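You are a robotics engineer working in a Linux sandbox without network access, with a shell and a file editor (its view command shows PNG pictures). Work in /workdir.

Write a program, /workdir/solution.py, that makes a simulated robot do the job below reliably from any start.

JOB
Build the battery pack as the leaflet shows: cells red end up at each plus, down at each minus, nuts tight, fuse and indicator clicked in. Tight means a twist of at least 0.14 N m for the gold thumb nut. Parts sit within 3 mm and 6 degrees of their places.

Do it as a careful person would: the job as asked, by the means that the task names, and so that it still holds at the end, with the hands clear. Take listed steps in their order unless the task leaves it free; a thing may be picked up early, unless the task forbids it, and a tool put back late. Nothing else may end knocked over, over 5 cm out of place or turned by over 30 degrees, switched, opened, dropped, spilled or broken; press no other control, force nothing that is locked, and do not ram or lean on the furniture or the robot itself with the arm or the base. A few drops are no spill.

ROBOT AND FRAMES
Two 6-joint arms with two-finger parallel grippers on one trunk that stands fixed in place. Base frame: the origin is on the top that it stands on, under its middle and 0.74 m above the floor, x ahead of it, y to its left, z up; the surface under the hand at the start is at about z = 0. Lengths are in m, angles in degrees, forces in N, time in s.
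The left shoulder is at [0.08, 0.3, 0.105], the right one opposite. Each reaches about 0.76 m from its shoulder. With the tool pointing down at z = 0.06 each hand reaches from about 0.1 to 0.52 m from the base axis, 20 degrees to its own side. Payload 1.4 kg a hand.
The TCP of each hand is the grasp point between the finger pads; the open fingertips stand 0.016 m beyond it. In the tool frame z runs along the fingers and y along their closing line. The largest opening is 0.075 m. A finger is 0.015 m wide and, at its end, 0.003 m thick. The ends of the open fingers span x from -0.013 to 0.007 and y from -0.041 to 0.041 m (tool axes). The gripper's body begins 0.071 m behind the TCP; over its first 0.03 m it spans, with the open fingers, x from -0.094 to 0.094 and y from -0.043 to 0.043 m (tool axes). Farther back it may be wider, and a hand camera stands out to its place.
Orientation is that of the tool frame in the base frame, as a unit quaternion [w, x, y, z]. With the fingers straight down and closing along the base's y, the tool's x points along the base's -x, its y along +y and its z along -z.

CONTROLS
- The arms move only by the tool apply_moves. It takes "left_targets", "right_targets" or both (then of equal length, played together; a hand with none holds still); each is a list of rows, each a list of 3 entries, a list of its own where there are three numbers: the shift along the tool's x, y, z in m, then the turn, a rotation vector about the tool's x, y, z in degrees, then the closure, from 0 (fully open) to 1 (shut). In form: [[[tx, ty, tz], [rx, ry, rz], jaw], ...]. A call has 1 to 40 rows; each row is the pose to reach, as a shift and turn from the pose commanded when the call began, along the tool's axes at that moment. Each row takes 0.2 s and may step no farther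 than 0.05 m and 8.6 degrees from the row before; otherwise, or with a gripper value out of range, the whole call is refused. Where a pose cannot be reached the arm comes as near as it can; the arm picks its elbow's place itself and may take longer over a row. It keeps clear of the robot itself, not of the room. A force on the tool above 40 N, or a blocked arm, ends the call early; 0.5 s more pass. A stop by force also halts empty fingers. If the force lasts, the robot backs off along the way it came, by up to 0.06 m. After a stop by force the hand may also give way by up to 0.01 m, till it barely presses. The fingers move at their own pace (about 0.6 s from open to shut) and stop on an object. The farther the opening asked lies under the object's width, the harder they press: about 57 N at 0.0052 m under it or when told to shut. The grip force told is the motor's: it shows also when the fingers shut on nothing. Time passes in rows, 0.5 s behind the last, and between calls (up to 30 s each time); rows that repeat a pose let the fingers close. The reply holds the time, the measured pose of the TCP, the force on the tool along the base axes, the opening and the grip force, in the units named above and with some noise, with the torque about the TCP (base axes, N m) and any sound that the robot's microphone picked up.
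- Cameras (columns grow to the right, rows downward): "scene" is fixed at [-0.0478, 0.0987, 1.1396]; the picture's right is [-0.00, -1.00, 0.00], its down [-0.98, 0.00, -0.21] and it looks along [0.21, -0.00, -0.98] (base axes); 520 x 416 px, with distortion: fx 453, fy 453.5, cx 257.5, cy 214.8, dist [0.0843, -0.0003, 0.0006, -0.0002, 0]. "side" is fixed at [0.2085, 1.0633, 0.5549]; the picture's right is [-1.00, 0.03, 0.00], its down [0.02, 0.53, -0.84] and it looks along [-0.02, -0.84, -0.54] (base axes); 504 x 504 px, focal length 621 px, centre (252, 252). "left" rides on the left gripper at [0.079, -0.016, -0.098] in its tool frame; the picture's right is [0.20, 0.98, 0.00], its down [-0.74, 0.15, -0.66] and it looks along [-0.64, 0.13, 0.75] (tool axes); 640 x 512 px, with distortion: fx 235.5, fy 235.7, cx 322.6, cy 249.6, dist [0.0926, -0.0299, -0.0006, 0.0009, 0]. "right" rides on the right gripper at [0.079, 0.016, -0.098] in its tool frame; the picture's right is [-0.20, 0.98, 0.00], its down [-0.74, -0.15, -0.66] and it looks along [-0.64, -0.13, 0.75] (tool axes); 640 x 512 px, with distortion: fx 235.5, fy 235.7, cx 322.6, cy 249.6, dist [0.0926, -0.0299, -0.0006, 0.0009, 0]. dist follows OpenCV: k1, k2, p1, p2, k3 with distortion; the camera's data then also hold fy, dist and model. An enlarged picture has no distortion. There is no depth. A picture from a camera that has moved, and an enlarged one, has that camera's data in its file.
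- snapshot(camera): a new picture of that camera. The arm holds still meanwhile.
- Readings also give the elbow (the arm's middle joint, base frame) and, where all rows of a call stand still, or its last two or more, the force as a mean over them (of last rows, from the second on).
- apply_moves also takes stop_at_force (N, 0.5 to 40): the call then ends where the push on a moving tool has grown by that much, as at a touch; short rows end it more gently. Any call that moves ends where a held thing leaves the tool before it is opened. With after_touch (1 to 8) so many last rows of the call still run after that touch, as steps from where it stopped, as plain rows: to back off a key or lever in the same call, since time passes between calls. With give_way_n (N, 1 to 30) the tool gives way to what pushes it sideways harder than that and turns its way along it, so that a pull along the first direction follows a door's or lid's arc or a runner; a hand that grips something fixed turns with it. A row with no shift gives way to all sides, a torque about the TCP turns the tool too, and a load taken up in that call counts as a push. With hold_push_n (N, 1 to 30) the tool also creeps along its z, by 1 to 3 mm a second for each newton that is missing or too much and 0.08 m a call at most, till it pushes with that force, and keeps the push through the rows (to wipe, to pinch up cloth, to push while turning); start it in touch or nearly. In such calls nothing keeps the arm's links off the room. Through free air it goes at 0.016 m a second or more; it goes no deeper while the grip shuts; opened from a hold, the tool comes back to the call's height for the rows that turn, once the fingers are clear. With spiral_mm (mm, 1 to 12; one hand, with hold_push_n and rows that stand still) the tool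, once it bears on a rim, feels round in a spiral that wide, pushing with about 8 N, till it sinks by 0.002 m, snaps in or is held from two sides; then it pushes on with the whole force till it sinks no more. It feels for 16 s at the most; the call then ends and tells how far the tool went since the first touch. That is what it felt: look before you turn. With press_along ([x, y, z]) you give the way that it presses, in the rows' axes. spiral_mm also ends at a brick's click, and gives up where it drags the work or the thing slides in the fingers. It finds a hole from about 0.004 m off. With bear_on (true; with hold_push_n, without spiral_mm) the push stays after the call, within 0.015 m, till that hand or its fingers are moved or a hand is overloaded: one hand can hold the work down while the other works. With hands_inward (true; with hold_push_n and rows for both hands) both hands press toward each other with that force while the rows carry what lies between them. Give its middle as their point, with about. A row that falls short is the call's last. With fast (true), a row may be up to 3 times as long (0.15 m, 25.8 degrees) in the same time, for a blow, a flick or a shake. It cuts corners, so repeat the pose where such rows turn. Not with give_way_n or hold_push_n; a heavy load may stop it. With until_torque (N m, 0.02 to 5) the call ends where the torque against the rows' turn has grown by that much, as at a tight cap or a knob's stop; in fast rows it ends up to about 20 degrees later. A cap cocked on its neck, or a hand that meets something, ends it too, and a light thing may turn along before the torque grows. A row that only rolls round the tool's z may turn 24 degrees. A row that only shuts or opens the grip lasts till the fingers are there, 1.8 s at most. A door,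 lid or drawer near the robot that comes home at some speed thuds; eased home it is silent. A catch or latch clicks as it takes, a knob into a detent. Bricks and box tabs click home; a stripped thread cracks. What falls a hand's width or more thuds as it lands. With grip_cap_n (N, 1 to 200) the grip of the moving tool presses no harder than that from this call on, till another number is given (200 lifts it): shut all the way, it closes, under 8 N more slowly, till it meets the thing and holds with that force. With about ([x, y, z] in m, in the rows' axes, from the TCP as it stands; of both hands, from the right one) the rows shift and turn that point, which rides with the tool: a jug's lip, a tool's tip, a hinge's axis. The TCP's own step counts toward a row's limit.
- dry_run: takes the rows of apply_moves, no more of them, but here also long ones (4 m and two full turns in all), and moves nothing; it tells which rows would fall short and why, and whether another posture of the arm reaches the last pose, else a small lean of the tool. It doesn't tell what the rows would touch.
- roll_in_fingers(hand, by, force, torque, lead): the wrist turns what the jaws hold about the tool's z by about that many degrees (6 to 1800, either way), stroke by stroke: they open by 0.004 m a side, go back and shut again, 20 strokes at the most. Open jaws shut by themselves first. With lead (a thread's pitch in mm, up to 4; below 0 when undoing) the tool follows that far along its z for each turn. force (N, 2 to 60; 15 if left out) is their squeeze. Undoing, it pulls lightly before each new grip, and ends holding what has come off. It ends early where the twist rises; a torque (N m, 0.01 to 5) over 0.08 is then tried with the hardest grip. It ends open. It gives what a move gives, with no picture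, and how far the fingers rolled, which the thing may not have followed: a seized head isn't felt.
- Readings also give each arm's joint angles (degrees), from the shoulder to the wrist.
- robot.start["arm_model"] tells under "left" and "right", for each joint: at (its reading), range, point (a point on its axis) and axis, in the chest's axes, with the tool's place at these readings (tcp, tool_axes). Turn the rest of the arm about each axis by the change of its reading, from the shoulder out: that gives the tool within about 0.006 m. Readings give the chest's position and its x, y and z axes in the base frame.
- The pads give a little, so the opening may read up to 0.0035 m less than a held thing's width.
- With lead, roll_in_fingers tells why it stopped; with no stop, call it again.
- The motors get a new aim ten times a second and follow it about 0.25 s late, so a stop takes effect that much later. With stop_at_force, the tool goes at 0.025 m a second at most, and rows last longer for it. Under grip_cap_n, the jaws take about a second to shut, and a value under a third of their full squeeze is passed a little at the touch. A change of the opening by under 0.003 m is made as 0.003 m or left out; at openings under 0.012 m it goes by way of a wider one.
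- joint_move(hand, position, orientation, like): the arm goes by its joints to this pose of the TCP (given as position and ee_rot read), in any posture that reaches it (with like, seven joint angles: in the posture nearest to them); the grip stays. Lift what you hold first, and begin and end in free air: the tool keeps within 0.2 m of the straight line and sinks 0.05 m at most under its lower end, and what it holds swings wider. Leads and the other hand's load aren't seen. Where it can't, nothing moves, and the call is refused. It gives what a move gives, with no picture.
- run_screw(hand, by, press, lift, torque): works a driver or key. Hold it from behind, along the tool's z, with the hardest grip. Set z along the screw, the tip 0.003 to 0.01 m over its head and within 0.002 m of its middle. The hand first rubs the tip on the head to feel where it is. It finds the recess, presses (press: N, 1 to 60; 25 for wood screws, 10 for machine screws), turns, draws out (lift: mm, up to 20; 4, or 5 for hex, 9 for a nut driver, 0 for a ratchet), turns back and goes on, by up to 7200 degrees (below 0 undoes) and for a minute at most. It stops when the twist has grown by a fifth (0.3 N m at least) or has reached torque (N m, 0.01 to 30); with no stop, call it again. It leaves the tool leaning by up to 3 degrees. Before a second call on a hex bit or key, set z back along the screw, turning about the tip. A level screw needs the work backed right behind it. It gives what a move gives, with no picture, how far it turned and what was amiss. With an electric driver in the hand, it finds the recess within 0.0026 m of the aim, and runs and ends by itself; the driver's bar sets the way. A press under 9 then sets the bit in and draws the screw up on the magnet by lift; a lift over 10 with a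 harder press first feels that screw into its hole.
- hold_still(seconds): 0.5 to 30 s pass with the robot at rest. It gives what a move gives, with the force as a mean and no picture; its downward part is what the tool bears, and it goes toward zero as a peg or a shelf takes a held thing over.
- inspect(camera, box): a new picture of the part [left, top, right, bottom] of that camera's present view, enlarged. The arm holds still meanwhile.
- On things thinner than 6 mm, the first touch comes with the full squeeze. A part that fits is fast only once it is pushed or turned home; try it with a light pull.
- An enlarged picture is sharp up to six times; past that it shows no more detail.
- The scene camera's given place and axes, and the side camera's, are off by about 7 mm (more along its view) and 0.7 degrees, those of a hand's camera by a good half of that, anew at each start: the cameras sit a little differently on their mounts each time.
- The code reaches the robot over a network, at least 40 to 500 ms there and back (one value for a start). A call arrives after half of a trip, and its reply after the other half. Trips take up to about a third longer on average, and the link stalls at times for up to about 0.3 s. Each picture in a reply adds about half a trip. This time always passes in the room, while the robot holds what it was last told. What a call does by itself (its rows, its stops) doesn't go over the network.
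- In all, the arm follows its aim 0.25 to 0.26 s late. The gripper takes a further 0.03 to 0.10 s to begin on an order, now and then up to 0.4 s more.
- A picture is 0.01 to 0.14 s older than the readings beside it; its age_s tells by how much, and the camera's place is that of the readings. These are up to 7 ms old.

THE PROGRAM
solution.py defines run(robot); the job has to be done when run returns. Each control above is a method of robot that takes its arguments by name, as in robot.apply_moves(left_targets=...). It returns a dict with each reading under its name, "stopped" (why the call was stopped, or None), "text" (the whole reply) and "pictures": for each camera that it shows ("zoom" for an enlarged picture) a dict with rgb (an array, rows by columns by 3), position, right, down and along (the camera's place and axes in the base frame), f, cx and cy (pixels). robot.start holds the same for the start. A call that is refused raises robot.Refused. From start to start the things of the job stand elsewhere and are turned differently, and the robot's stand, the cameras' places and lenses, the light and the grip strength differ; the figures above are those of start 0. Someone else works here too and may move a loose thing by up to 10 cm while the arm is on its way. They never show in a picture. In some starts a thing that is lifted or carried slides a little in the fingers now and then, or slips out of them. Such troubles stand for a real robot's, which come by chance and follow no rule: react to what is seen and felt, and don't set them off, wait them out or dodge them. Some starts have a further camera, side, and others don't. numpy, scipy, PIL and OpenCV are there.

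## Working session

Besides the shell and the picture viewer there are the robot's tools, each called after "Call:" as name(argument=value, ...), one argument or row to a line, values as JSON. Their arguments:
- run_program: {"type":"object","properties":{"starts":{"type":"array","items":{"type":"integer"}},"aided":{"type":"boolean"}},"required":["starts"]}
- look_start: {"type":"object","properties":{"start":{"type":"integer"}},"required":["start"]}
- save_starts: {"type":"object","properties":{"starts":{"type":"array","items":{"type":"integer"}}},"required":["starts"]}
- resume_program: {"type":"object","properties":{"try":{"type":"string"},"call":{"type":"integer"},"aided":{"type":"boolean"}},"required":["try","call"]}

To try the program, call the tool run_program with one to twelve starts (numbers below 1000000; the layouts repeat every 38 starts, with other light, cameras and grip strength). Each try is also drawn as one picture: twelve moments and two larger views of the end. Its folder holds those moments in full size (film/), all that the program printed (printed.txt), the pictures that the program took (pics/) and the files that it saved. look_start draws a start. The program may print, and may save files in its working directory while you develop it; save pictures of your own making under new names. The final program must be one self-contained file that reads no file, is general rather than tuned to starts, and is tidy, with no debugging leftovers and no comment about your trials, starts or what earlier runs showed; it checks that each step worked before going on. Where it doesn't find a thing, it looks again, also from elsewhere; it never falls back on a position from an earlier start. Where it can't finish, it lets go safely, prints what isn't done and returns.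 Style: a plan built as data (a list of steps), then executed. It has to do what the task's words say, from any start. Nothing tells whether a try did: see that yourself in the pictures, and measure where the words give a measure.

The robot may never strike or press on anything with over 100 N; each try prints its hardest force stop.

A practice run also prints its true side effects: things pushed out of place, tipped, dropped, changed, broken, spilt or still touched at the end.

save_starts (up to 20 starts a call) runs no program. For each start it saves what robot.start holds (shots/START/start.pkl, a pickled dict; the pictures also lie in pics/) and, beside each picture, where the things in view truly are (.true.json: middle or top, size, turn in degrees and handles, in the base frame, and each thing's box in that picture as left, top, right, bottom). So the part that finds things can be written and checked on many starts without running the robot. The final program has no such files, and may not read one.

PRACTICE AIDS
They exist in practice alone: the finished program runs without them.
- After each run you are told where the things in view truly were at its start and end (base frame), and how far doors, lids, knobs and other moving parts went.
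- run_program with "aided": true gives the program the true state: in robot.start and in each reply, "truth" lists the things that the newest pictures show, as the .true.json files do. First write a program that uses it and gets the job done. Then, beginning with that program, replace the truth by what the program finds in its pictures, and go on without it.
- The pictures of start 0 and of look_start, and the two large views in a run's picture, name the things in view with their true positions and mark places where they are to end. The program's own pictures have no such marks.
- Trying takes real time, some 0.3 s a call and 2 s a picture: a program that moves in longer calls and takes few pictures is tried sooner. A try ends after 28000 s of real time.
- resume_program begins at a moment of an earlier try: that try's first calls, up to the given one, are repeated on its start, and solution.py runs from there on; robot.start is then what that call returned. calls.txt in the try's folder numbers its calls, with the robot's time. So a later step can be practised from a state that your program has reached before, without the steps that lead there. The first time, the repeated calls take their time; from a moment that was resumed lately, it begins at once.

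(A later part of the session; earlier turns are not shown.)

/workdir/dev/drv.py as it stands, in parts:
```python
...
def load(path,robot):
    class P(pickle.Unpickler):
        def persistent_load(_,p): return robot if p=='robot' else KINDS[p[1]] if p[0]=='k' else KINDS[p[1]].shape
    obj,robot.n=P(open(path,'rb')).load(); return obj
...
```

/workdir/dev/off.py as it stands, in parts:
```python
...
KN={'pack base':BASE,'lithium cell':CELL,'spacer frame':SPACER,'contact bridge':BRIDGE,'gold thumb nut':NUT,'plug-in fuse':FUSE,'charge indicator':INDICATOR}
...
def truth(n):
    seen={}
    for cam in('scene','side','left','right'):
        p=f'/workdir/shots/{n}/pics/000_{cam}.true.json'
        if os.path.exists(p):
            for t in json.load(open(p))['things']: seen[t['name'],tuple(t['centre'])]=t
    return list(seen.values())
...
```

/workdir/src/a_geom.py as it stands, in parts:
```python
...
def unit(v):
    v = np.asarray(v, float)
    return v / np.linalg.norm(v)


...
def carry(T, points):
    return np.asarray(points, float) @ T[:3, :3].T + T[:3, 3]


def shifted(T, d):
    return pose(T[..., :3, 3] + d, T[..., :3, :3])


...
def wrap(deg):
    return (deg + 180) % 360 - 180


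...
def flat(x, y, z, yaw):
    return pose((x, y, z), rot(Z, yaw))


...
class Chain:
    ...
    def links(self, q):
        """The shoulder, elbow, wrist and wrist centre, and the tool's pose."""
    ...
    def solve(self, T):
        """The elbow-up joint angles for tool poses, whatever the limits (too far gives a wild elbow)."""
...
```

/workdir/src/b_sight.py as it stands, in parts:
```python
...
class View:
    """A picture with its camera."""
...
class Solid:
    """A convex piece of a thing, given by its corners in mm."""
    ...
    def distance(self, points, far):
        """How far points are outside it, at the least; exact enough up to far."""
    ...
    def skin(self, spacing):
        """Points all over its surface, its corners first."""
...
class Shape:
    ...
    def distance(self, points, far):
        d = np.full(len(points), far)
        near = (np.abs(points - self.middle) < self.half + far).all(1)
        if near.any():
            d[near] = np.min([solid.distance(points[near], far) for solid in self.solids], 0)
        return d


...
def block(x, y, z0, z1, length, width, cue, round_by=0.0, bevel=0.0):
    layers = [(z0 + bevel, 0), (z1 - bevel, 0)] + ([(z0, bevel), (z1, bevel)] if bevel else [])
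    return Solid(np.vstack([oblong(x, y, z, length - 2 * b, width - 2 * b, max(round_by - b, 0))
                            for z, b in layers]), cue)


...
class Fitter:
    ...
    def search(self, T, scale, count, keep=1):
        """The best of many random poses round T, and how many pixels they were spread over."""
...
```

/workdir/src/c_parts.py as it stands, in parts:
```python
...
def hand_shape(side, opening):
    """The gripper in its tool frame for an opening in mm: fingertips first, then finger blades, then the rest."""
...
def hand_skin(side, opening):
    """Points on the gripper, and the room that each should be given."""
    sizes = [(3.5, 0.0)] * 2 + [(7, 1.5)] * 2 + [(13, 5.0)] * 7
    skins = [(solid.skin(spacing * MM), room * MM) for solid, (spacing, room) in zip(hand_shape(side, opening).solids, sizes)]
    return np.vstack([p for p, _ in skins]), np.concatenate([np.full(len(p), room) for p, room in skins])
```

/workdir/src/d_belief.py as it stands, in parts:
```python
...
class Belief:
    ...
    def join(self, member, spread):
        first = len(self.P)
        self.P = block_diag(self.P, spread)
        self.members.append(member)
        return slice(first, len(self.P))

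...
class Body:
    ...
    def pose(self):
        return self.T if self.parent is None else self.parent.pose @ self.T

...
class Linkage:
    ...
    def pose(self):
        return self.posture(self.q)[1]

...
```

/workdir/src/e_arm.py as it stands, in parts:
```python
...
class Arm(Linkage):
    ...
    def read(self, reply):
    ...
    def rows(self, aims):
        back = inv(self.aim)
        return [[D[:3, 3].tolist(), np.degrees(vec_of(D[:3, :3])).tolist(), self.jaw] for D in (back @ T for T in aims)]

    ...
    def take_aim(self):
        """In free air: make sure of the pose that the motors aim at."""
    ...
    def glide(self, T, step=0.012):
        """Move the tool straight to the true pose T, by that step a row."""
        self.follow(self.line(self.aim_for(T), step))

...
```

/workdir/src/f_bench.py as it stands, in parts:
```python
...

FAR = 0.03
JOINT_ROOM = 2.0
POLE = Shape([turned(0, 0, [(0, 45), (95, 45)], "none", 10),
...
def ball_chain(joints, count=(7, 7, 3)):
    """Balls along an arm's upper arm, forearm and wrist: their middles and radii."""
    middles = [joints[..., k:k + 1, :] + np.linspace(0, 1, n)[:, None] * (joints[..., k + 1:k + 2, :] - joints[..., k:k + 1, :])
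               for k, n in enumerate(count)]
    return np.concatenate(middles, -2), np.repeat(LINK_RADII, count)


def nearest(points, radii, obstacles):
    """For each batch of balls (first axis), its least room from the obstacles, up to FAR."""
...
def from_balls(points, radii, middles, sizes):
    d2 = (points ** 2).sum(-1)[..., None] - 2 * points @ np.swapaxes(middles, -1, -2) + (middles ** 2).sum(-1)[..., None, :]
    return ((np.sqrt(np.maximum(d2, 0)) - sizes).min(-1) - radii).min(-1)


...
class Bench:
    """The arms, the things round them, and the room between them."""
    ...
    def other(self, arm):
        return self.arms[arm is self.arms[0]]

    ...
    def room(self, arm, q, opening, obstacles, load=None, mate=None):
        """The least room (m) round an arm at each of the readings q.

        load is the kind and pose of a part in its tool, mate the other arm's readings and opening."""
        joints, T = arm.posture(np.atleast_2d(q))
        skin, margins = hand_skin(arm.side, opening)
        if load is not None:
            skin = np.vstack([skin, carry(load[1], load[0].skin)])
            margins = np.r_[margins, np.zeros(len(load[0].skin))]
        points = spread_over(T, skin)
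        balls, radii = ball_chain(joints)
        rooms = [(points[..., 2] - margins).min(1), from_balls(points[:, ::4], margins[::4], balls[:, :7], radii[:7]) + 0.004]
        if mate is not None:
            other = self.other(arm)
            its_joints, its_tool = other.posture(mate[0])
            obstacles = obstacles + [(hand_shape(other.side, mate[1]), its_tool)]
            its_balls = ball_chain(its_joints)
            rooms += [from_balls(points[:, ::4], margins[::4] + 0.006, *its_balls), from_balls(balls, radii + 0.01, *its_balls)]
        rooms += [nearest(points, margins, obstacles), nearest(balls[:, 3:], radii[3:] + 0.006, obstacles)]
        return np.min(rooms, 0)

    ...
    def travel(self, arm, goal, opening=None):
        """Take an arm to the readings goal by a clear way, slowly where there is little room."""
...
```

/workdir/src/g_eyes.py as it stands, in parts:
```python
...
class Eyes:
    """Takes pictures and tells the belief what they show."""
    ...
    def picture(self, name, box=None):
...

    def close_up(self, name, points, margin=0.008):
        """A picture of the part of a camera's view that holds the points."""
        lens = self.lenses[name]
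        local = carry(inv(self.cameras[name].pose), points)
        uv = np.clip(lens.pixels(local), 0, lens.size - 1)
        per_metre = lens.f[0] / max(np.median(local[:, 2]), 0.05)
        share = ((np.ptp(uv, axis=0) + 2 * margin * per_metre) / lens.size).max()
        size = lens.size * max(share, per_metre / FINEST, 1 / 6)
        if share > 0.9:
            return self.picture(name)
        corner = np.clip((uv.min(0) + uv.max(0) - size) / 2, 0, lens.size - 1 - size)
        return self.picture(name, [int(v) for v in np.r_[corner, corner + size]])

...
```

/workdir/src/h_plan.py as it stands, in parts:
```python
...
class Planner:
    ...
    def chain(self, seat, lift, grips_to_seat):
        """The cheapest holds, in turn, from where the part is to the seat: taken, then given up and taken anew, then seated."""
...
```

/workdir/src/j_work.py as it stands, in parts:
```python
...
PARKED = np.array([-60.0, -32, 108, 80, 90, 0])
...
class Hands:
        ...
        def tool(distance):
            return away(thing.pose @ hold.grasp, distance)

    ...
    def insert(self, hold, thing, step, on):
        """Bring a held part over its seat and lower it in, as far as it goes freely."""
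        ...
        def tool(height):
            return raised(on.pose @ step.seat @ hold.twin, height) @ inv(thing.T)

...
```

View /workdir/view/a.png

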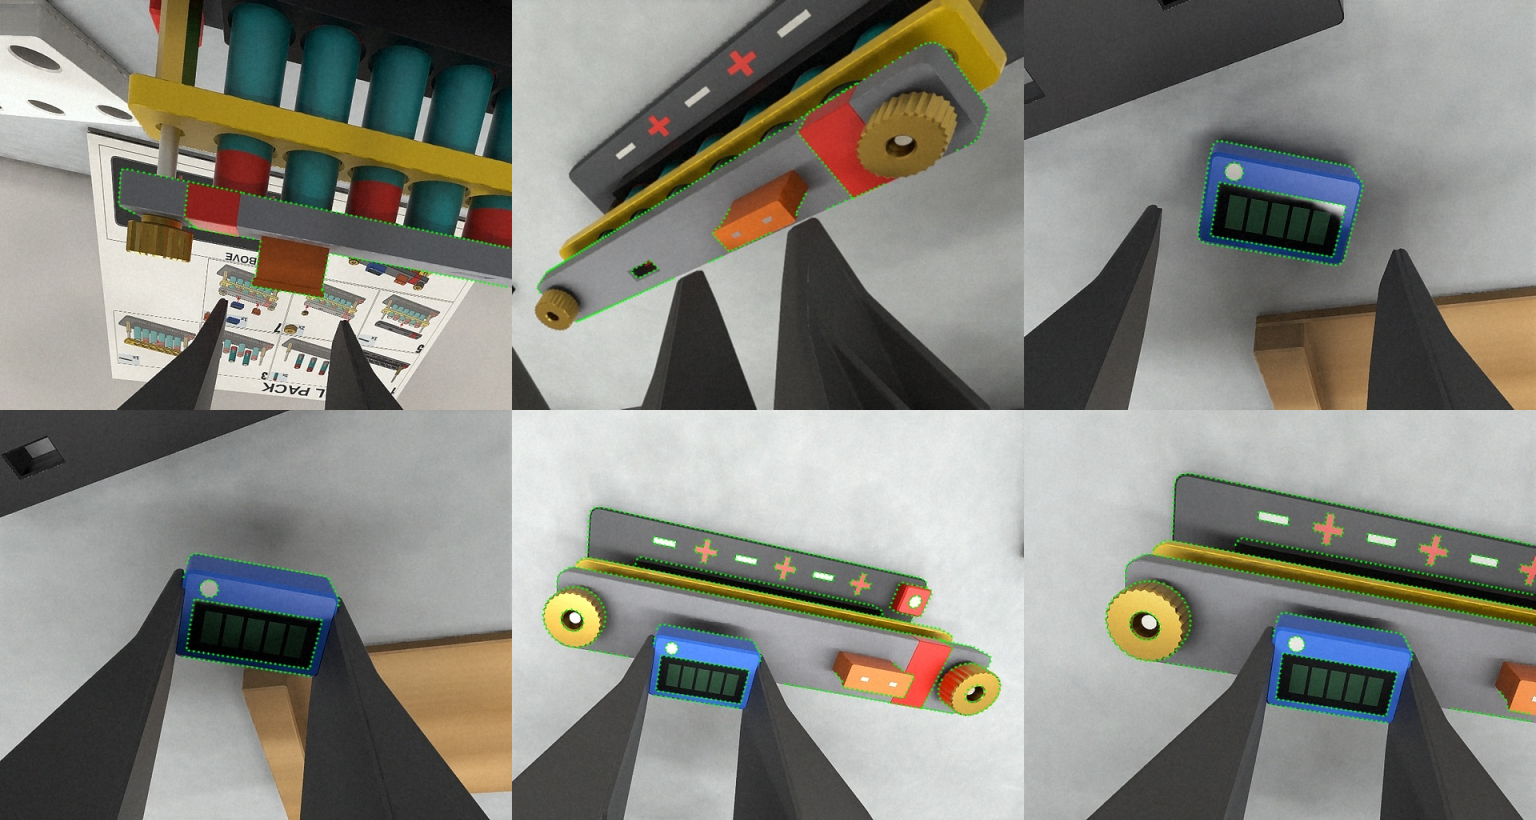

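```bash
cd /workdir && cat > solution.py <<'EOF'
import sys,re; sys.path.insert(0,'/workdir/dev')
from drv import *
def run(robot):
    b=Bench(robot); L,R=b.arms; rng=np.random.default_rng(1); log=[]
    b.furniture+=[(Shape([block(0,0,0,250,200,600,'none')]),flat(.6,0,0,0)),(Shape([block(0,0,0,90,500,1400,'none')]),flat(.4,0,0,0))]
    for a in b.arms:
        a.take_aim(); a.glide(shifted(a.pose,[-0.1,0,0.04]),0.03)
    for n,ql in enumerate(([60,0,95,40,120,60],[55,-5,95,75,90,0],[70,-10,120,10,100,-40])):
        b.travel(L,np.array(ql,float)); TL=L.chain.tool(L.q); print(TL[:3,3])
        k=0
        while k<40:
            q=rng.uniform([0,-45,50,-20,30,-110],[100,55,140,84,150,110],(3000,6)); T=R.chain.tool(q)
            c=carry(TL,[rng.uniform(-.06,.06),0,-rng.uniform(0,.25)*(k%2)]) if k%4 else TL[:3,3]
            i=np.linalg.norm(T[:,:3,3]-c,axis=1).argmin(); G=T[i]
            d=-G[:3,2] if k%3 else unit(rng.normal(size=3)+[0,-1,0])
            P=np.array([shifted(G,d*s) for s in np.arange(.16,0,-.005)]); Q=R.chain.solve(P)
            if R.chain.room(Q).min()<2 or P[:,2,3].min()<.05 or gap(R.aim,P[0])[1]>170: continue
            k+=1
            try: r=robot.dry_run(right_targets=R.rows(P))
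            except robot.Refused as e: print(e); continue
            if n==0 and k<3: print(r['text'][:700])
            log.append((L.q,Q,r['text']))
    pickle.dump((log,robot.start),open('log.pkl','wb'))
EOF
```

```text
(no output)
```

Call:
run_program(
  starts=[7],
)

```text
start 7: the program ran to its end; ended at 21 s after 127 calls; force stops 0; side effects: none; picture: runs/029_start7/film.png
truly, at the start (base frame, m): pack base middle [0.268, 0.024, 0.046], turned 3.0 degrees; lithium cell middle [0.355, -0.056, 0.037], turned -96.0 degrees; lithium cell middle [0.349, -0.107, 0.037], turned -96.0 degrees; lithium cell middle [0.344, -0.159, 0.037], turned -96.0 degrees; lithium cell middle [0.409, -0.062, 0.037], turned -96.0 degrees; lithium cell middle [0.403, -0.113, 0.037], turned -96.0 degrees; lithium cell middle [0.397, -0.165, 0.037], turned -96.0 degrees; spacer frame middle [0.266, 0.238, 0.02], turned -99.0 degrees; contact bridge middle [0.335, 0.226, 0.021], turned -99.0 degrees; gold thumb nut middle [0.202, -0.166, 0.007], turned 174.0 degrees; gold thumb nut middle [0.255, -0.172, 0.007], turned -100.0 degrees; plug-in fuse middle [0.154, 0.246, 0.005], turned 79.0 degrees; charge indicator middle [0.142, 0.108, 0.008], turned -84.0 degrees; frame rest middle [0.3, 0.232, 0.008], turned -99.0 degrees; cell block middle [0.376, -0.11, 0.008], turned -96.0 degrees; fuse holder middle [0.205, 0.225, 0.005], turned -90.0 degrees
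truly, at the end (base frame, m): pack base middle [0.268, 0.024, 0.046], turned 3.0 degrees; lithium cell middle [0.355, -0.056, 0.037], turned -96.0 degrees; lithium cell middle [0.349, -0.107, 0.037], turned -96.0 degrees; lithium cell middle [0.344, -0.159, 0.037], turned -96.0 degrees; lithium cell middle [0.409, -0.062, 0.037], turned -96.0 degrees; lithium cell middle [0.403, -0.113, 0.037], turned -96.0 degrees; lithium cell middle [0.397, -0.165, 0.037], turned -96.0 degrees; spacer frame middle [0.266, 0.238, 0.02], turned -99.0 degrees; contact bridge middle [0.335, 0.226, 0.021], turned -99.0 degrees; gold thumb nut middle [0.202, -0.166, 0.007], turned 174.0 degrees; gold thumb nut middle [0.255, -0.172, 0.007], turned -100.0 degrees; plug-in fuse middle [0.154, 0.246, 0.005], turned 79.0 degrees; charge indicator middle [0.142, 0.108, 0.008], turned -84.0 degrees; cell block middle [0.376, -0.11, 0.008], turned -96.0 degrees; leaflet middle [0.557, -0.025, 0.133], turned -88.0 degrees; fuse holder middle [0.205, 0.225, 0.005], turned -90.0 degrees
[ 0.32 -0.04  0.22]
every row is in reach
right hand would fall short: row 1, 2, 3, 4, 5, 6, 7, 8, 9, 10, 29, 30, 31, 32 (row 1: joint 4 at its end (1 is at the shoulder); short by 0.332 m and 70.0 degrees; no clear posture reaches the last pose from here; it does with the tool turned by [-9.0, -3.0, -11.0] degrees about the base axes)
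[0.21 0.08 0.18]
[ 0.26 -0.07  0.19]
```

```bash
cd /workdir && cat > dev/selfc.py <<'EOF'
import sys,re; sys.path[:0]=['/workdir/src','/workdir/dev']
from drv import *
log,start=pickle.load(open('runs/029_start7/log.pkl','rb'))
class F: pass
F.start=start; b=Bench(F); L,R=b.arms
def parts(ql,q):
    jl,Tl=L.chain.links(ql); jr,Tr=R.chain.links(q); out=[]
    def hh(Ta,sa,Tb,sb,na,nb):
        sk=np.vstack([s.skin(.005) for s in hand_shape(sa,75).solids[na]]); return Shape(hand_shape(sb,75).solids[nb]).distance(carry(inv(Tb)@Ta,sk),.2).min()
    f,bd=slice(0,4),slice(4,None)
    out=[hh(Tr,'right',Tl,'left',f,f),min(hh(Tr,'right',Tl,'left',f,bd),hh(Tl,'left',Tr,'right',f,bd)),hh(Tr,'right',Tl,'left',bd,bd)]
    bl,br=ball_chain(jl),ball_chain(jr)
    out+=[min(from_balls(carry(Tr,hand_skin('right',75)[0]),0,*bl),from_balls(carry(Tl,hand_skin('left',75)[0]),0,*br)),from_balls(*bl,*br)]
    return np.array(out)*1000
for ql,Q,t in log:
    m=re.search(r'short: row ([\d, ]+) \(row \d+: ([^;]*)',t)
    if not m: 
        p=parts(ql,Q[-1])
        if p.min()<25: print('free ',p.round())
        continue
    rows=[int(x) for x in m[1].split(',')]
    if 'meet' in m[2] and rows[0]>1: print('stop',rows[0],parts(ql,Q[rows[0]-1]).round(),m[2][-18:])
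EOF
python3 dev/selfc.py | sort | cut -c1-70 | paste - - 
```

```text
free  [  0.  -9. -14.  47. 115.]	free  [  0.  -9. -14.  67. 145.]
free  [  0. -14. -14.  18.  66.]	free  [  0. -14. -14.  23.  76.]
free  [  2. -14. -14.  25.  96.]	free  [  2. -14. -14.  26.  64.]
free  [  2. -14. -17.  10.  92.]	free  [  3.   2. -14.  53. 119.]
free  [  3.   6. -14.  50. 138.]	free  [  3. -10. -14.  55. 144.]
free  [  3. -14. -14.  28. 107.]	free  [  4.  -1. -14.  47. 129.]
free  [  5.  -1.  -1.  73. 163.]	free  [  5.  17.  19. 112. 194.]
free  [  5. -14. -14.  56. 120.]	free  [  6. -11. -14.   9.  74.]
free  [  6. -14. -14.   2.  70.]	free  [  6. -14. -14.  43.  99.]
free  [  7. -14. -11.  43. 117.]	free  [ -0.   3.   9.  99. 181.]
free  [ -0.  -9. -11.  60. 126.]	free  [ -1. -13. -14.  56. 125.]
free  [ -2.  -9. -14.  51. 146.]	free  [ -2. -10. -14.  13.  81.]
free  [ -2. -14. -14.  43. 120.]	free  [ -3. -14. -12.  46. 135.]
free  [ -3. -14. -18.  20.  78.]	free  [ -5. -10. -14.  16. 100.]
free  [ -5. -10. -14.  28.  96.]	free  [ -5. -13. -20.  -0.  54.]
free  [ -5. -14. -14.  29. 111.]	free  [ -6.  -0.  -8.  42. 126.]
free  [ -6.  -5. -14.  35. 123.]	free  [ -6. -10. -13.  16.  98.]
free  [ -7.  -8. -14.  37. 126.]	free  [ -7.  -9.   2.  89. 180.]
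free  [ -7. -10. -14.  34. 107.]	free  [ -7. -14. -15.  25. 113.]
free  [ -7. -14. -30.   9.  82.]	free  [ -7. -22.  -3.  14. 129.]
free  [ 11. -11.  -8.  63. 148.]	free  [ 11. -14. -14.  45. 132.]
free  [ 12. -10. -14.  43. 103.]	free  [ 15.   7. -11.  31. 114.]
free  [ 15. -14. -14.  17.  99.]	free  [ 30. -14. -11.  26. 114.]
stop 10 [ 29.   1.  30.  23. 116.] meet the other arm	stop 11 [ 37.   3.  19.  14. 108.] meet the other arm
stop 13 [139.  29.  74.  28. 184.] meet the other arm	stop 14 [ 15. -13. -11.   4.  95.] meet the other arm
stop 14 [ 27.  -7.  30.  61. 148.] meet the other arm	stop 14 [ 49.   3.  15.  17. 107.] meet the other arm
stop 14 [149.  41.  82.  37. 189.] meet the other arm	stop 15 [ 60.   7.  33.  20. 128.] meet the other arm
stop 15 [135.  36.  75.  27. 175.] meet the other arm	stop 16 [ -3. -30. -13.   5. 135.] meet the other arm
stop 16 [133.  52. 104.  46. 175.] meet the other arm	stop 17 [  4. -14.  13.  34. 132.] meet the other arm
stop 17 [ 50. -15. -12.   5. 113.] meet the other arm	stop 17 [103.  16.  56.  16. 174.] meet the other arm
stop 19 [ -4. -19.   1.   4. 106.] meet the other arm	stop 19 [ -7. -21. -14.   6. 145.] meet the other arm
stop 19 [ 85.  -5.  24.  12. 155.] meet the other arm	stop 19 [ 97.  16.  42.  29. 172.] meet the other arm
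stop 20 [  2. -14. -11.  24. 113.] meet the other arm	stop 20 [ 58.  10.  41.  21. 154.] meet the other arm
stop 21 [ 20.   6.  30.  61. 141.] meet the other arm	stop 21 [ 38.  -8. -11.  17.  87.] meet the other arm
stop 21 [ 46. -11.  14.  13. 115.] meet the other arm	stop 22 [ 61.  13.  45.  47. 162.] meet the other arm
stop 24 [ -2. -14. -14.   4.  85.] meet the other arm	stop 25 [  0. -23.  14.   8. 136.] meet the other arm
stop 26 [ -7.  -9. -18.   6.  69.] meet the other arm	stop 27 [  1. -14. -20.  11.  95.] meet the other arm
stop 28 [ 12. -21. -21.  10.  97.] meet the other arm	stop 28 [ 56.  -2.  20.  23. 131.] meet the other arm
stop 3 [ 35. -10. -14.  31.  49.] meet the other arm	stop 30 [ -5. -12. -14.  -2.  63.] meet the other arm
stop 30 [ -6.  -6. -28. -12.  53.] meet the other arm	stop 32 [  2. -14. -11.   1.  95.] meet the other arm
stop 32 [ -4. -14. -18.   7.  58.] meet the other arm	stop 32 [ -6. -14. -24.  -2.  48.] meet the other arm
stop 32 [ -6. -21. -14.  18. 109.] meet the other arm	stop 32 [ 10. -14. -14.   4. 100.] meet the other arm
stop 4 [ 47.  10.  32.  21. 123.] meet the other arm	stop 6 [ 20. -19. -18.  14. 100.] meet the other arm
stop 6 [ 63.  30.  48.  44. 122.] meet the other arm	stop 6 [ 69.   7.  53.  23. 180.] meet the other arm
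stop 7 [ 58.   3.   9.  30. 145.] meet the other arm	stop 7 [32. 21. 10. 40. 95.] meet the other arm
stop 8 [111.  31.  66.  38. 192.] meet the other arm	stop 9 [  7. -14.  -9.   5. 102.] meet the other arm
stop 9 [ 82.  -3.  40.  21. 166.] meet the other arm	
```

```bash
cd /workdir && python3 - <<'EOF'
p='src/f_bench.py'; s=open(p).read()
old=s[s.index("            its_balls = ball_chain(its_joints)"):s.index("        rooms += [nearest(points, margins")]
s=s.replace(old,'''            its_balls, its_skin = ball_chain(its_joints), carry(its_tool, hand_skin(other.side, mate[1])[0][::4])
            rooms += [from_balls(points[:, ::4], ALOOF, *its_balls), from_balls(balls, radii + ALOOF, its_skin, np.zeros(1)),
                      from_balls(balls, radii + ALOOF / 2, *its_balls)]
''').replace("FAR = 0.03\n","FAR, ALOOF = 0.03, 0.045\n")
open(p,'w').write(s)
p='src/g_eyes.py'; s=open(p).read()
s=s.replace('''    def close_up(self''','''    def panorama(self, name, tiles=3):
        """All that a camera sees, pieced together from enlarged pictures."""
        size = self.lenses[name].size
        span = size / tiles + 6
        corners = np.array(list(itertools.product(np.linspace(0, 1, tiles), repeat=2))) * (size - 1 - span)
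        views = [self.picture(name, [int(v) for v in np.r_[corner, corner + span]]) for corner in corners]
        f = views[len(views) // 2].f[0]
        low = np.min([-view.c / view.f * f for view in views], 0)
        high = np.max([(view.size - view.c) / view.f * f for view in views], 0)
        width, height = (high - low).astype(int)
        total, weight = np.zeros((height, width, 3), np.float32), np.zeros((height, width, 1), np.float32)
        for view in views:
            warp = np.c_[np.diag(f / view.f), -view.c * f / view.f - low]
            share = cv2.distanceTransform(np.pad(np.ones(view.size[::-1] - 2, np.uint8), 1), cv2.DIST_C, 3)
            share = cv2.warpAffine(share, warp, (width, height))[..., None]
            total += cv2.warpAffine(view.rgb, warp, (width, height), borderMode=cv2.BORDER_REPLICATE) * share
            weight += share
        x, y, z, position = views[-1].told[:3].T
        whole = View({"rgb": np.where(weight > 0, total / np.maximum(weight, 1e-6), 128).astype(np.uint8), "position": position,
                      "right": x, "down": y, "along": z, "f": f, "cx": -low[0], "cy": -low[1]})
        whole.name, whole.pose = name, self.cameras[name].pose
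        return whole

    def close_up(self''')
open(p,'w').write(s)
EOF
cat > solution.py <<'EOF'
import sys,re; sys.path.insert(0,'/workdir/dev')
from drv import *
def run(robot):
    b=Bench(robot); L,R=b.arms; e=Eyes(b)
    wedge=Shape([Solid([[x,y,z] for x,z in((430,0),(622,265),(622,0)) for y in(-600,600)],'none')])
    b.furniture+=[(wedge,pose()),(Shape([block(0,0,0,85,700,1600,'none')]),flat(.4,0,0,0))]
    for a in b.arms: b.travel(a,PARKED)
    v=e.panorama('scene'); r=robot.snapshot(camera='scene')
    pickle.dump(dict(start=robot.start,rgb=v.rgb,told=v.told,f=v.f,c=v.c,q=[a.q for a in b.arms],truth=r['truth'],pic=r['pictures']['scene']),open('pan.pkl','wb'))
    cv2.imwrite('pan.jpg',v.rgb[...,::-1])
EOF
```

```text
(no output)
```

Call:
run_program(
  starts=[0,30],
  aided=true,
)

```text
start 0: the program ran to its end; ended at 12 s after 14 calls; force stops 0; side effects: none; picture: runs/030_start0/film.png
truly, at the start (base frame, m): pack base middle [0.321, 0.236, 0.046], turned 44.0 degrees; lithium cell middle [0.256, 0.032, 0.037], turned -71.0 degrees; lithium cell middle [0.272, -0.017, 0.037], turned -71.0 degrees; lithium cell middle [0.289, -0.066, 0.037], turned -71.0 degrees; lithium cell middle [0.307, 0.049, 0.037], turned -71.0 degrees; lithium cell middle [0.323, 0.0, 0.037], turned -71.0 degrees; lithium cell middle [0.34, -0.049, 0.037], turned -71.0 degrees; spacer frame middle [0.343, 0.529, 0.02], turned -98.0 degrees; contact bridge middle [0.412, 0.519, 0.021], turned -98.0 degrees; gold thumb nut middle [0.132, 0.168, 0.007], turned 106.0 degrees; gold thumb nut middle [0.179, -0.039, 0.007], turned 81.0 degrees; plug-in fuse middle [0.184, 0.363, 0.005], turned -141.0 degrees; charge indicator middle [0.167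, 0.26, 0.008], turned 158.0 degrees; switch plate middle [0.37, -0.385, 0.021], turned -90.0 degrees; plate rest middle [0.33, -0.385, 0.009], turned -90.0 degrees; keypad board middle [0.29, -0.385, 0.027], turned -90.0 degrees
truly, at the end (base frame, m): pack base middle [0.321, 0.236, 0.046], turned 44.0 degrees; lithium cell middle [0.256, 0.032, 0.037], turned -71.0 degrees; lithium cell middle [0.272, -0.017, 0.037], turned -71.0 degrees; lithium cell middle [0.289, -0.066, 0.037], turned -71.0 degrees; lithium cell middle [0.307, 0.049, 0.037], turned -71.0 degrees; lithium cell middle [0.323, 0.0, 0.037], turned -71.0 degrees; lithium cell middle [0.34, -0.049, 0.037], turned -71.0 degrees; spacer frame middle [0.343, 0.529, 0.02], turned -98.0 degrees; contact bridge middle [0.412, 0.519, 0.021], turned -98.0 degrees; gold thumb nut middle [0.132, 0.168, 0.007], turned 106.0 degrees; gold thumb nut middle [0.179, -0.039, 0.007], turned 81.0 degrees; plug-in fuse middle [0.184, 0.363, 0.005], turned -141.0 degrees; charge indicator middle [0.167, 0.26, 0.008], turned 158.0 degrees; fuse holder middle [0.255, 0.475, 0.005], turned -90.0 degrees; keypad board middle [0.29, -0.385, 0.027], turned -90.0 degrees; plate rest middle [0.33, -0.385, 0.009], turned -90.0 degrees

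start 30: the program ran to its end; ended at 13 s after 14 calls; force stops 0; side effects: none; picture: runs/030_start30/film.png
truly, at the start (base frame, m): pack base middle [0.33, 0.632, 0.046], turned 3.0 degrees; lithium cell middle [0.419, 0.388, 0.033], turned -126.0 degrees; lithium cell middle [0.374, 0.281, 0.037], turned -86.0 degrees; lithium cell middle [0.378, 0.229, 0.037], turned -86.0 degrees; lithium cell middle [0.425, 0.337, 0.037], turned -86.0 degrees; lithium cell middle [0.428, 0.285, 0.037], turned -86.0 degrees; lithium cell middle [0.432, 0.233, 0.037], turned -86.0 degrees; spacer frame middle [0.341, 0.84, 0.02], turned -84.0 degrees; contact bridge middle [0.411, 0.848, 0.021], turned -84.0 degrees; gold thumb nut middle [0.19, 0.394, 0.007], turned -175.0 degrees; gold thumb nut middle [0.364, 0.399, 0.007], turned -101.0 degrees; plug-in fuse middle [0.195, 0.811, 0.005], turned -81.0 degrees; charge indicator middle [0.125, 0.622, 0.008], turned 131.0 degrees; cell block middle [0.401, 0.283, 0.008], turned -86.0 degrees; keypad case middle [0.33, -0.33, 0.011], turned -90.0 degrees; leaflet middle [0.594, -0.33, 0.133], turned -90.0 degrees
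truly, at the end (base frame, m): pack base middle [0.33, 0.632, 0.046], turned 3.0 degrees; lithium cell middle [0.419, 0.388, 0.033], turned -126.0 degrees; lithium cell middle [0.374, 0.281, 0.037], turned -86.0 degrees; lithium cell middle [0.378, 0.229, 0.037], turned -86.0 degrees; lithium cell middle [0.425, 0.337, 0.037], turned -86.0 degrees; lithium cell middle [0.428, 0.285, 0.037], turned -86.0 degrees; lithium cell middle [0.432, 0.233, 0.037], turned -86.0 degrees; spacer frame middle [0.341, 0.84, 0.02], turned -84.0 degrees; contact bridge middle [0.411, 0.848, 0.021], turned -84.0 degrees; gold thumb nut middle [0.19, 0.394, 0.007], turned -175.0 degrees; gold thumb nut middle [0.364, 0.399, 0.007], turned -101.0 degrees; plug-in fuse middle [0.195, 0.811, 0.005], turned -81.0 degrees; charge indicator middle [0.125, 0.622, 0.008], turned 131.0 degrees; keypad case middle [0.33, -0.33, 0.011], turned -90.0 degrees; switch holder middle [0.395, -0.565, 0.005], turned -90.0 degrees; cell block middle [0.401, 0.283, 0.008], turned -86.0 degrees
```

View /workdir/runs/030_start0/pan.jpg

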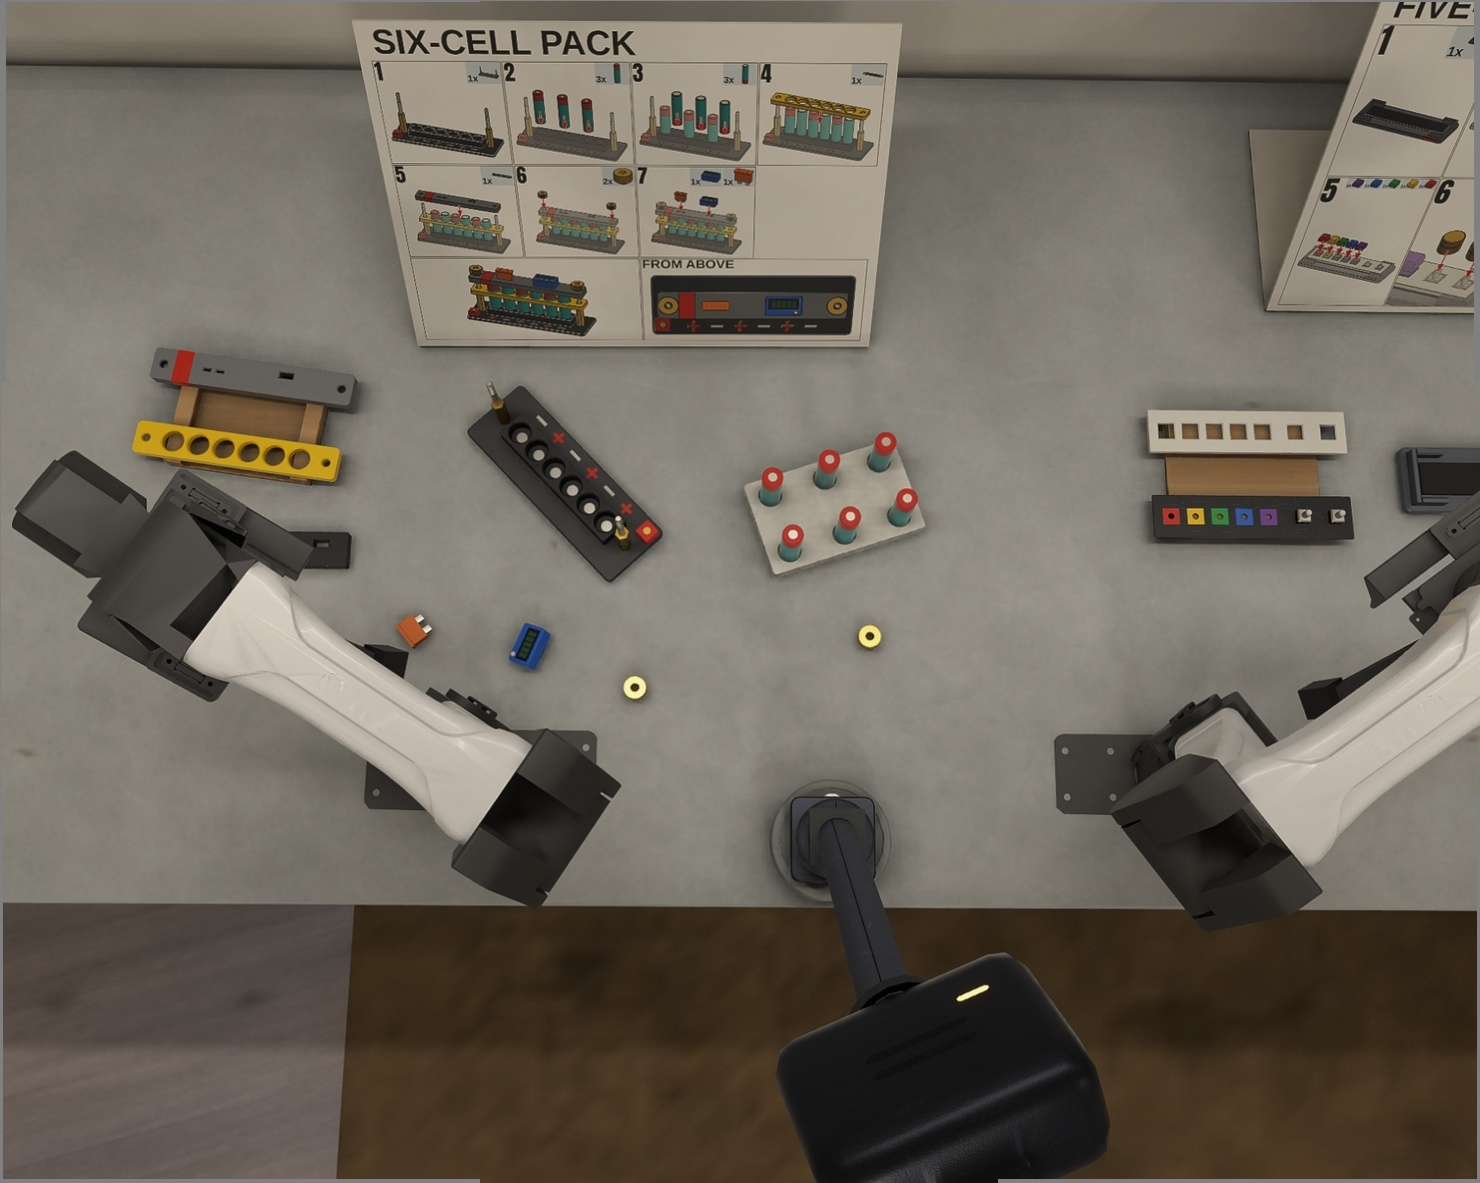

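View /workdir/runs/030_start30/pan.jpg

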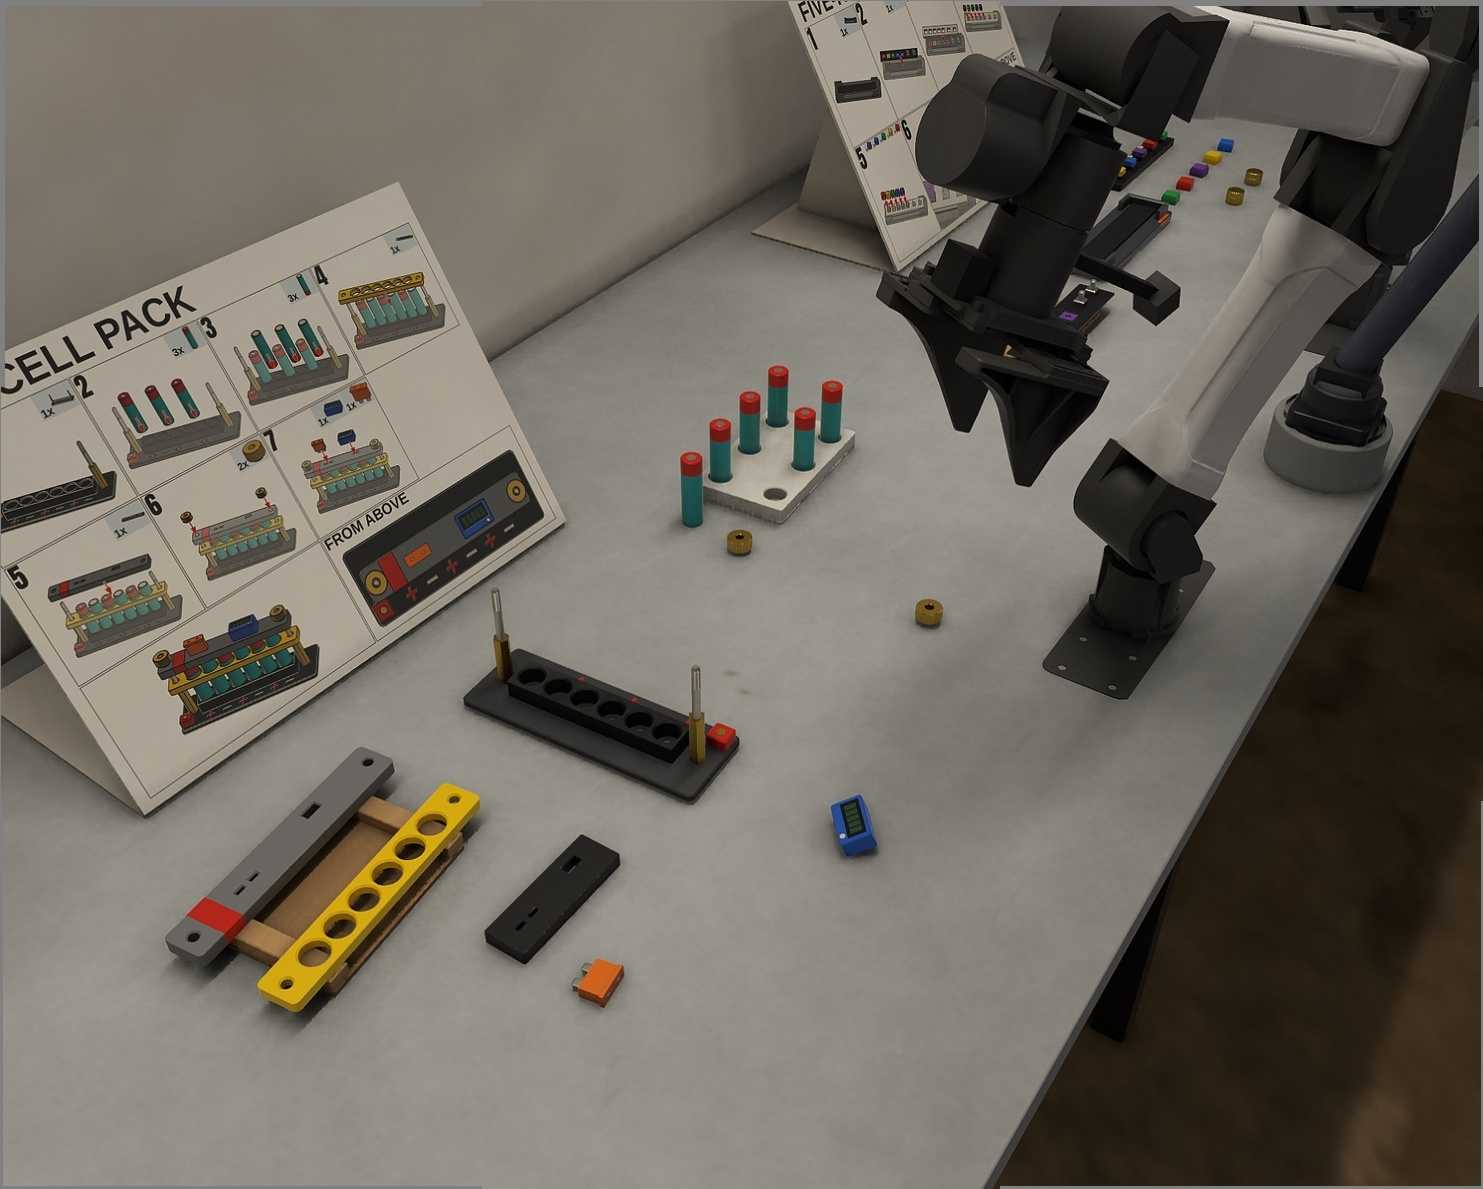

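```bash
cd /workdir && cat > dev/t3.py <<'EOF'
from off import *
for n in range(38):
    t=truth(n); g=lambda k:[x for x in t if x['name']==k]
    P=lambda x:flat(*x['centre'],x['yaw'])
    o=[]
    if g('frame rest'):
        r=P(g('frame rest')[0]); o.append('fr '+' '.join('%d,%d,%d'%(*((inv(r)@P(x))[:2,3]*1000),wrap(x['yaw']-g('frame rest')[0]['yaw'])) for x in g('spacer frame')+g('contact bridge')))
    o.append('loose %d'%sum(x['foot_top_z'][0]<.002 for x in g('lithium cell')))
    o.append('leaf '+' '.join('%.2f,%.2f,%d'%(*x['centre'][:2],x['yaw']) for x in g('leaflet')))
    s=pickle.load(open(f'shots/{n}/start.pkl','rb')); p=s['pictures']['scene']
    o.append('cam %.2f %.2f %.2f'%tuple(p['position']))
    o.append(str({x['name']:tuple(np.round(x['centre'][:2],2).tolist())+(x['foot_top_z'][1],) for x in t if x['name'] not in KN and x['name'] not in('leaflet','cell block','frame rest','fuse holder') and (x['foot_top_z'][1]>.04 or abs(x['centre'][1])<.3)}))
    ys=[x['centre'] for x in t if x['name'] in KN]; o.append('x %.2f-%.2f y %.2f..%.2f'%(min(y[0] for y in ys),max(y[0] for y in ys),min(y[1] for y in ys),max(y[1] for y in ys)))
    print(n,' | '.join(o))
EOF
PYTHONPATH=dev OMP_NUM_THREADS=1 python3 dev/t3.py
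```

```text
Traceback (most recent call last):
  File "/workdir/dev/t3.py", line 1, in <module>
    from off import *
  File "/workdir/dev/off.py", line 3, in <module>
    from h_plan import *
  File "/workdir/src/h_plan.py", line 4, in <module>
    from g_eyes import *
  File "/workdir/src/g_eyes.py", line 3, in <module>
    from f_bench import *
  File "/workdir/src/f_bench.py", line 1, in <module>
    from e_arm import *
  File "/workdir/src/e_arm.py", line 1, in <module>
    from d_belief import *
  File "/workdir/src/d_belief.py", line 1, in <module>
    from c_parts import *
  File "/workdir/src/c_parts.py", line 3, in <module>
    from b_sight import *
  File "/workdir/src/b_sight.py", line 3, in <module>
    import cv2
ModuleNotFoundError: No module named 'cv2'
```

```bash
cd /workdir && OMP_NUM_THREADS=1 python3 dev/t3.py
```

```text
0 loose 0 | leaf  | cam -0.05 0.10 1.14 | {} | x 0.13-0.41 y -0.07..0.53
1 fr 0,-35,0 0,35,0 | loose 2 | leaf  | cam 0.45 -0.29 1.40 | {} | x 0.15-0.45 y -0.35..0.35
2 fr 0,-35,0 0,34,0 | loose 1 | leaf  | cam 0.06 0.05 0.99 | {} | x 0.12-0.42 y -0.22..0.30
3 loose 0 | leaf  | cam 0.14 0.06 1.57 | {'switch plate': (0.37, -0.18, 0.023), 'plate rest': (0.33, -0.18, 0.018)} | x 0.10-0.39 y 0.13..0.75
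4 fr 0,-35,0 0,34,0 | loose 0 | leaf  | cam 0.08 -0.24 1.01 | {} | x 0.18-0.45 y -0.24..0.37
5 fr 0,-34,0 0,34,0 | loose 0 | leaf  | cam -0.13 0.01 1.03 | {} | x 0.09-0.45 y -0.34..0.30
6 fr 0,-35,0 0,34,0 | loose 1 | leaf  | cam 0.06 0.01 1.03 | {} | x 0.13-0.45 y -0.39..0.26
7 fr 0,-34,0 0,35,0 | loose 0 | leaf  | cam -0.01 -0.12 0.97 | {} | x 0.14-0.41 y -0.17..0.25
8 loose 4 | leaf  | cam 0.42 -0.16 1.13 | {'signal generator': (0.32, 0.48, 0.095)} | x 0.12-0.49 y -0.59..0.03
9 fr 0,-35,0 0,35,0 | loose 0 | leaf  | cam -0.01 -0.06 1.08 | {} | x 0.05-0.38 y -0.21..0.43
10 fr 0,-35,0 0,35,0 | loose 1 | leaf  | cam 0.01 0.16 1.04 | {} | x 0.10-0.45 y -0.34..0.39
11 fr 0,-34,0 0,35,0 | loose 1 | leaf  | cam 0.00 0.15 1.03 | {} | x 0.12-0.42 y -0.37..0.26
12 fr 0,-35,0 0,34,0 | loose 0 | leaf  | cam 0.08 0.24 0.98 | {} | x 0.14-0.43 y -0.41..0.06
13 fr 0,-34,0 0,34,0 | loose 1 | leaf  | cam -0.04 -0.04 1.03 | {} | x 0.13-0.45 y -0.28..0.34
14 fr 0,-35,0 0,34,0 | loose 0 | leaf  | cam 0.00 0.22 1.12 | {} | x 0.15-0.45 y -0.13..0.44
15 fr 0,-35,0 0,35,0 | loose 0 | leaf  | cam -0.00 -0.02 0.99 | {} | x 0.16-0.43 y -0.22..0.32
16 fr 0,-35,0 0,34,0 | loose 0 | leaf 0.59,0.22,-90 | cam 0.09 -0.10 1.07 | {} | x 0.11-0.41 y -0.13..0.36
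17 fr 0,-35,0 0,35,0 | loose 1 | leaf  | cam -0.05 0.26 1.01 | {} | x 0.15-0.46 y -0.16..0.41
18 fr -1,-35,0 0,35,0 | loose 0 | leaf  | cam 0.06 -0.15 0.98 | {} | x 0.17-0.46 y -0.22..0.23
19 fr 0,-35,0 0,35,0 | loose 0 | leaf 0.56,-0.05,-84 | cam -0.08 0.15 1.01 | {} | x 0.06-0.33 y -0.31..0.26
20 fr 0,-34,0 0,35,0 | loose 2 | leaf  | cam 0.03 -0.01 1.01 | {} | x 0.21-0.43 y -0.26..0.35
21 fr 0,-34,0 0,35,0 | loose 0 | leaf  | cam -0.03 0.03 1.00 | {} | x 0.10-0.44 y -0.22..0.32
22 fr 0,-35,0 0,34,0 | loose 1 | leaf  | cam -0.08 -0.22 0.97 | {} | x 0.12-0.41 y -0.20..0.25
23 fr 0,-34,0 0,34,0 | loose 0 | leaf  | cam -0.03 0.09 1.03 | {} | x 0.10-0.44 y -0.37..0.25
24 fr 0,-34,0 0,34,0 | loose 4 | leaf  | cam -0.21 -0.12 1.32 | {} | x 0.13-0.51 y -0.23..0.34
25 fr 0,-35,0 0,35,0 | loose 0 | leaf  | cam 0.00 -0.11 1.03 | {} | x 0.12-0.42 y -0.26..0.30
26 loose 0 | leaf  | cam -0.09 0.22 1.42 | {} | x 0.15-0.44 y -0.06..0.46
27 fr 0,-34,0 0,35,0 | loose 0 | leaf  | cam 0.07 0.10 1.01 | {} | x 0.13-0.39 y -0.21..0.30
28 fr 0,-35,0 0,35,0 | loose 0 | leaf  | cam -0.07 0.01 1.02 | {} | x 0.15-0.41 y -0.22..0.34
29 fr 0,-35,0 0,35,0 | loose 1 | leaf  | cam -0.06 0.11 0.97 | {} | x 0.10-0.38 y -0.35..0.25
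30 loose 1 | leaf 0.59,-0.33,-90 | cam -0.17 1.21 0.71 | {} | x 0.12-0.43 y 0.23..0.85
31 fr 0,-34,0 0,35,0 | loose 1 | leaf 0.50,0.06,-90 | cam -0.03 0.07 1.03 | {} | x 0.09-0.33 y -0.35..0.36
32 fr 0,-35,0 0,34,0 | loose 2 | leaf  | cam 0.18 -0.02 1.04 | {} | x 0.16-0.44 y -0.18..0.36
33 loose 0 | leaf  | cam 0.43 0.05 1.19 | {'switch plate': (0.37, -0.18, 0.023), 'plate rest': (0.33, -0.18, 0.018)} | x 0.08-0.41 y 0.18..0.74
34 fr 0,-35,0 0,35,0 | loose 0 | leaf  | cam -0.11 -0.06 0.97 | {} | x 0.12-0.40 y -0.27..0.28
35 fr 0,-35,0 0,34,0 | loose 3 | leaf  | cam 0.40 -0.06 1.03 | {} | x 0.14-0.48 y -0.26..0.32
36 fr 0,-34,0 0,34,0 | loose 0 | leaf  | cam -0.13 -0.08 0.98 | {} | x 0.15-0.43 y -0.28..0.36
37 fr 0,-35,0 0,35,0 | loose 1 | leaf  | cam 0.02 0.07 1.03 | {} | x 0.12-0.44 y -0.30..0.35
```

```bash
cd /workdir && cat > solution.py <<'EOF'
import sys,re; sys.path.insert(0,'/workdir/dev')
from drv import *
def run(robot):
    b=Bench(robot); L,R=b.arms; e=Eyes(b); out=[]
    wedge=Shape([Solid([[x,y,z] for x,z in((430,0),(622,265),(622,0)) for y in(-600,600)],'none')])
    b.furniture+=[(wedge,pose()),(Shape([block(0,0,0,85,700,1600,'none')]),flat(.4,0,0,0))]
    for q0 in (45,-60):
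        for a in b.arms: b.travel(a,np.r_[q0,PARKED[1:]])
        v=e.panorama('scene'); out.append(dict(rgb=v.rgb,told=v.told,f=v.f,c=v.c,q=[a.q for a in b.arms]))
    r=robot.snapshot(camera='scene')
    pickle.dump(dict(start=robot.start,pans=out,truth=r['truth']),open('pan.pkl','wb'))
    cv2.imwrite('pan.jpg',np.hstack([o['rgb'][...,::-1] for o in out]))
EOF
```

```text
(no output)
```

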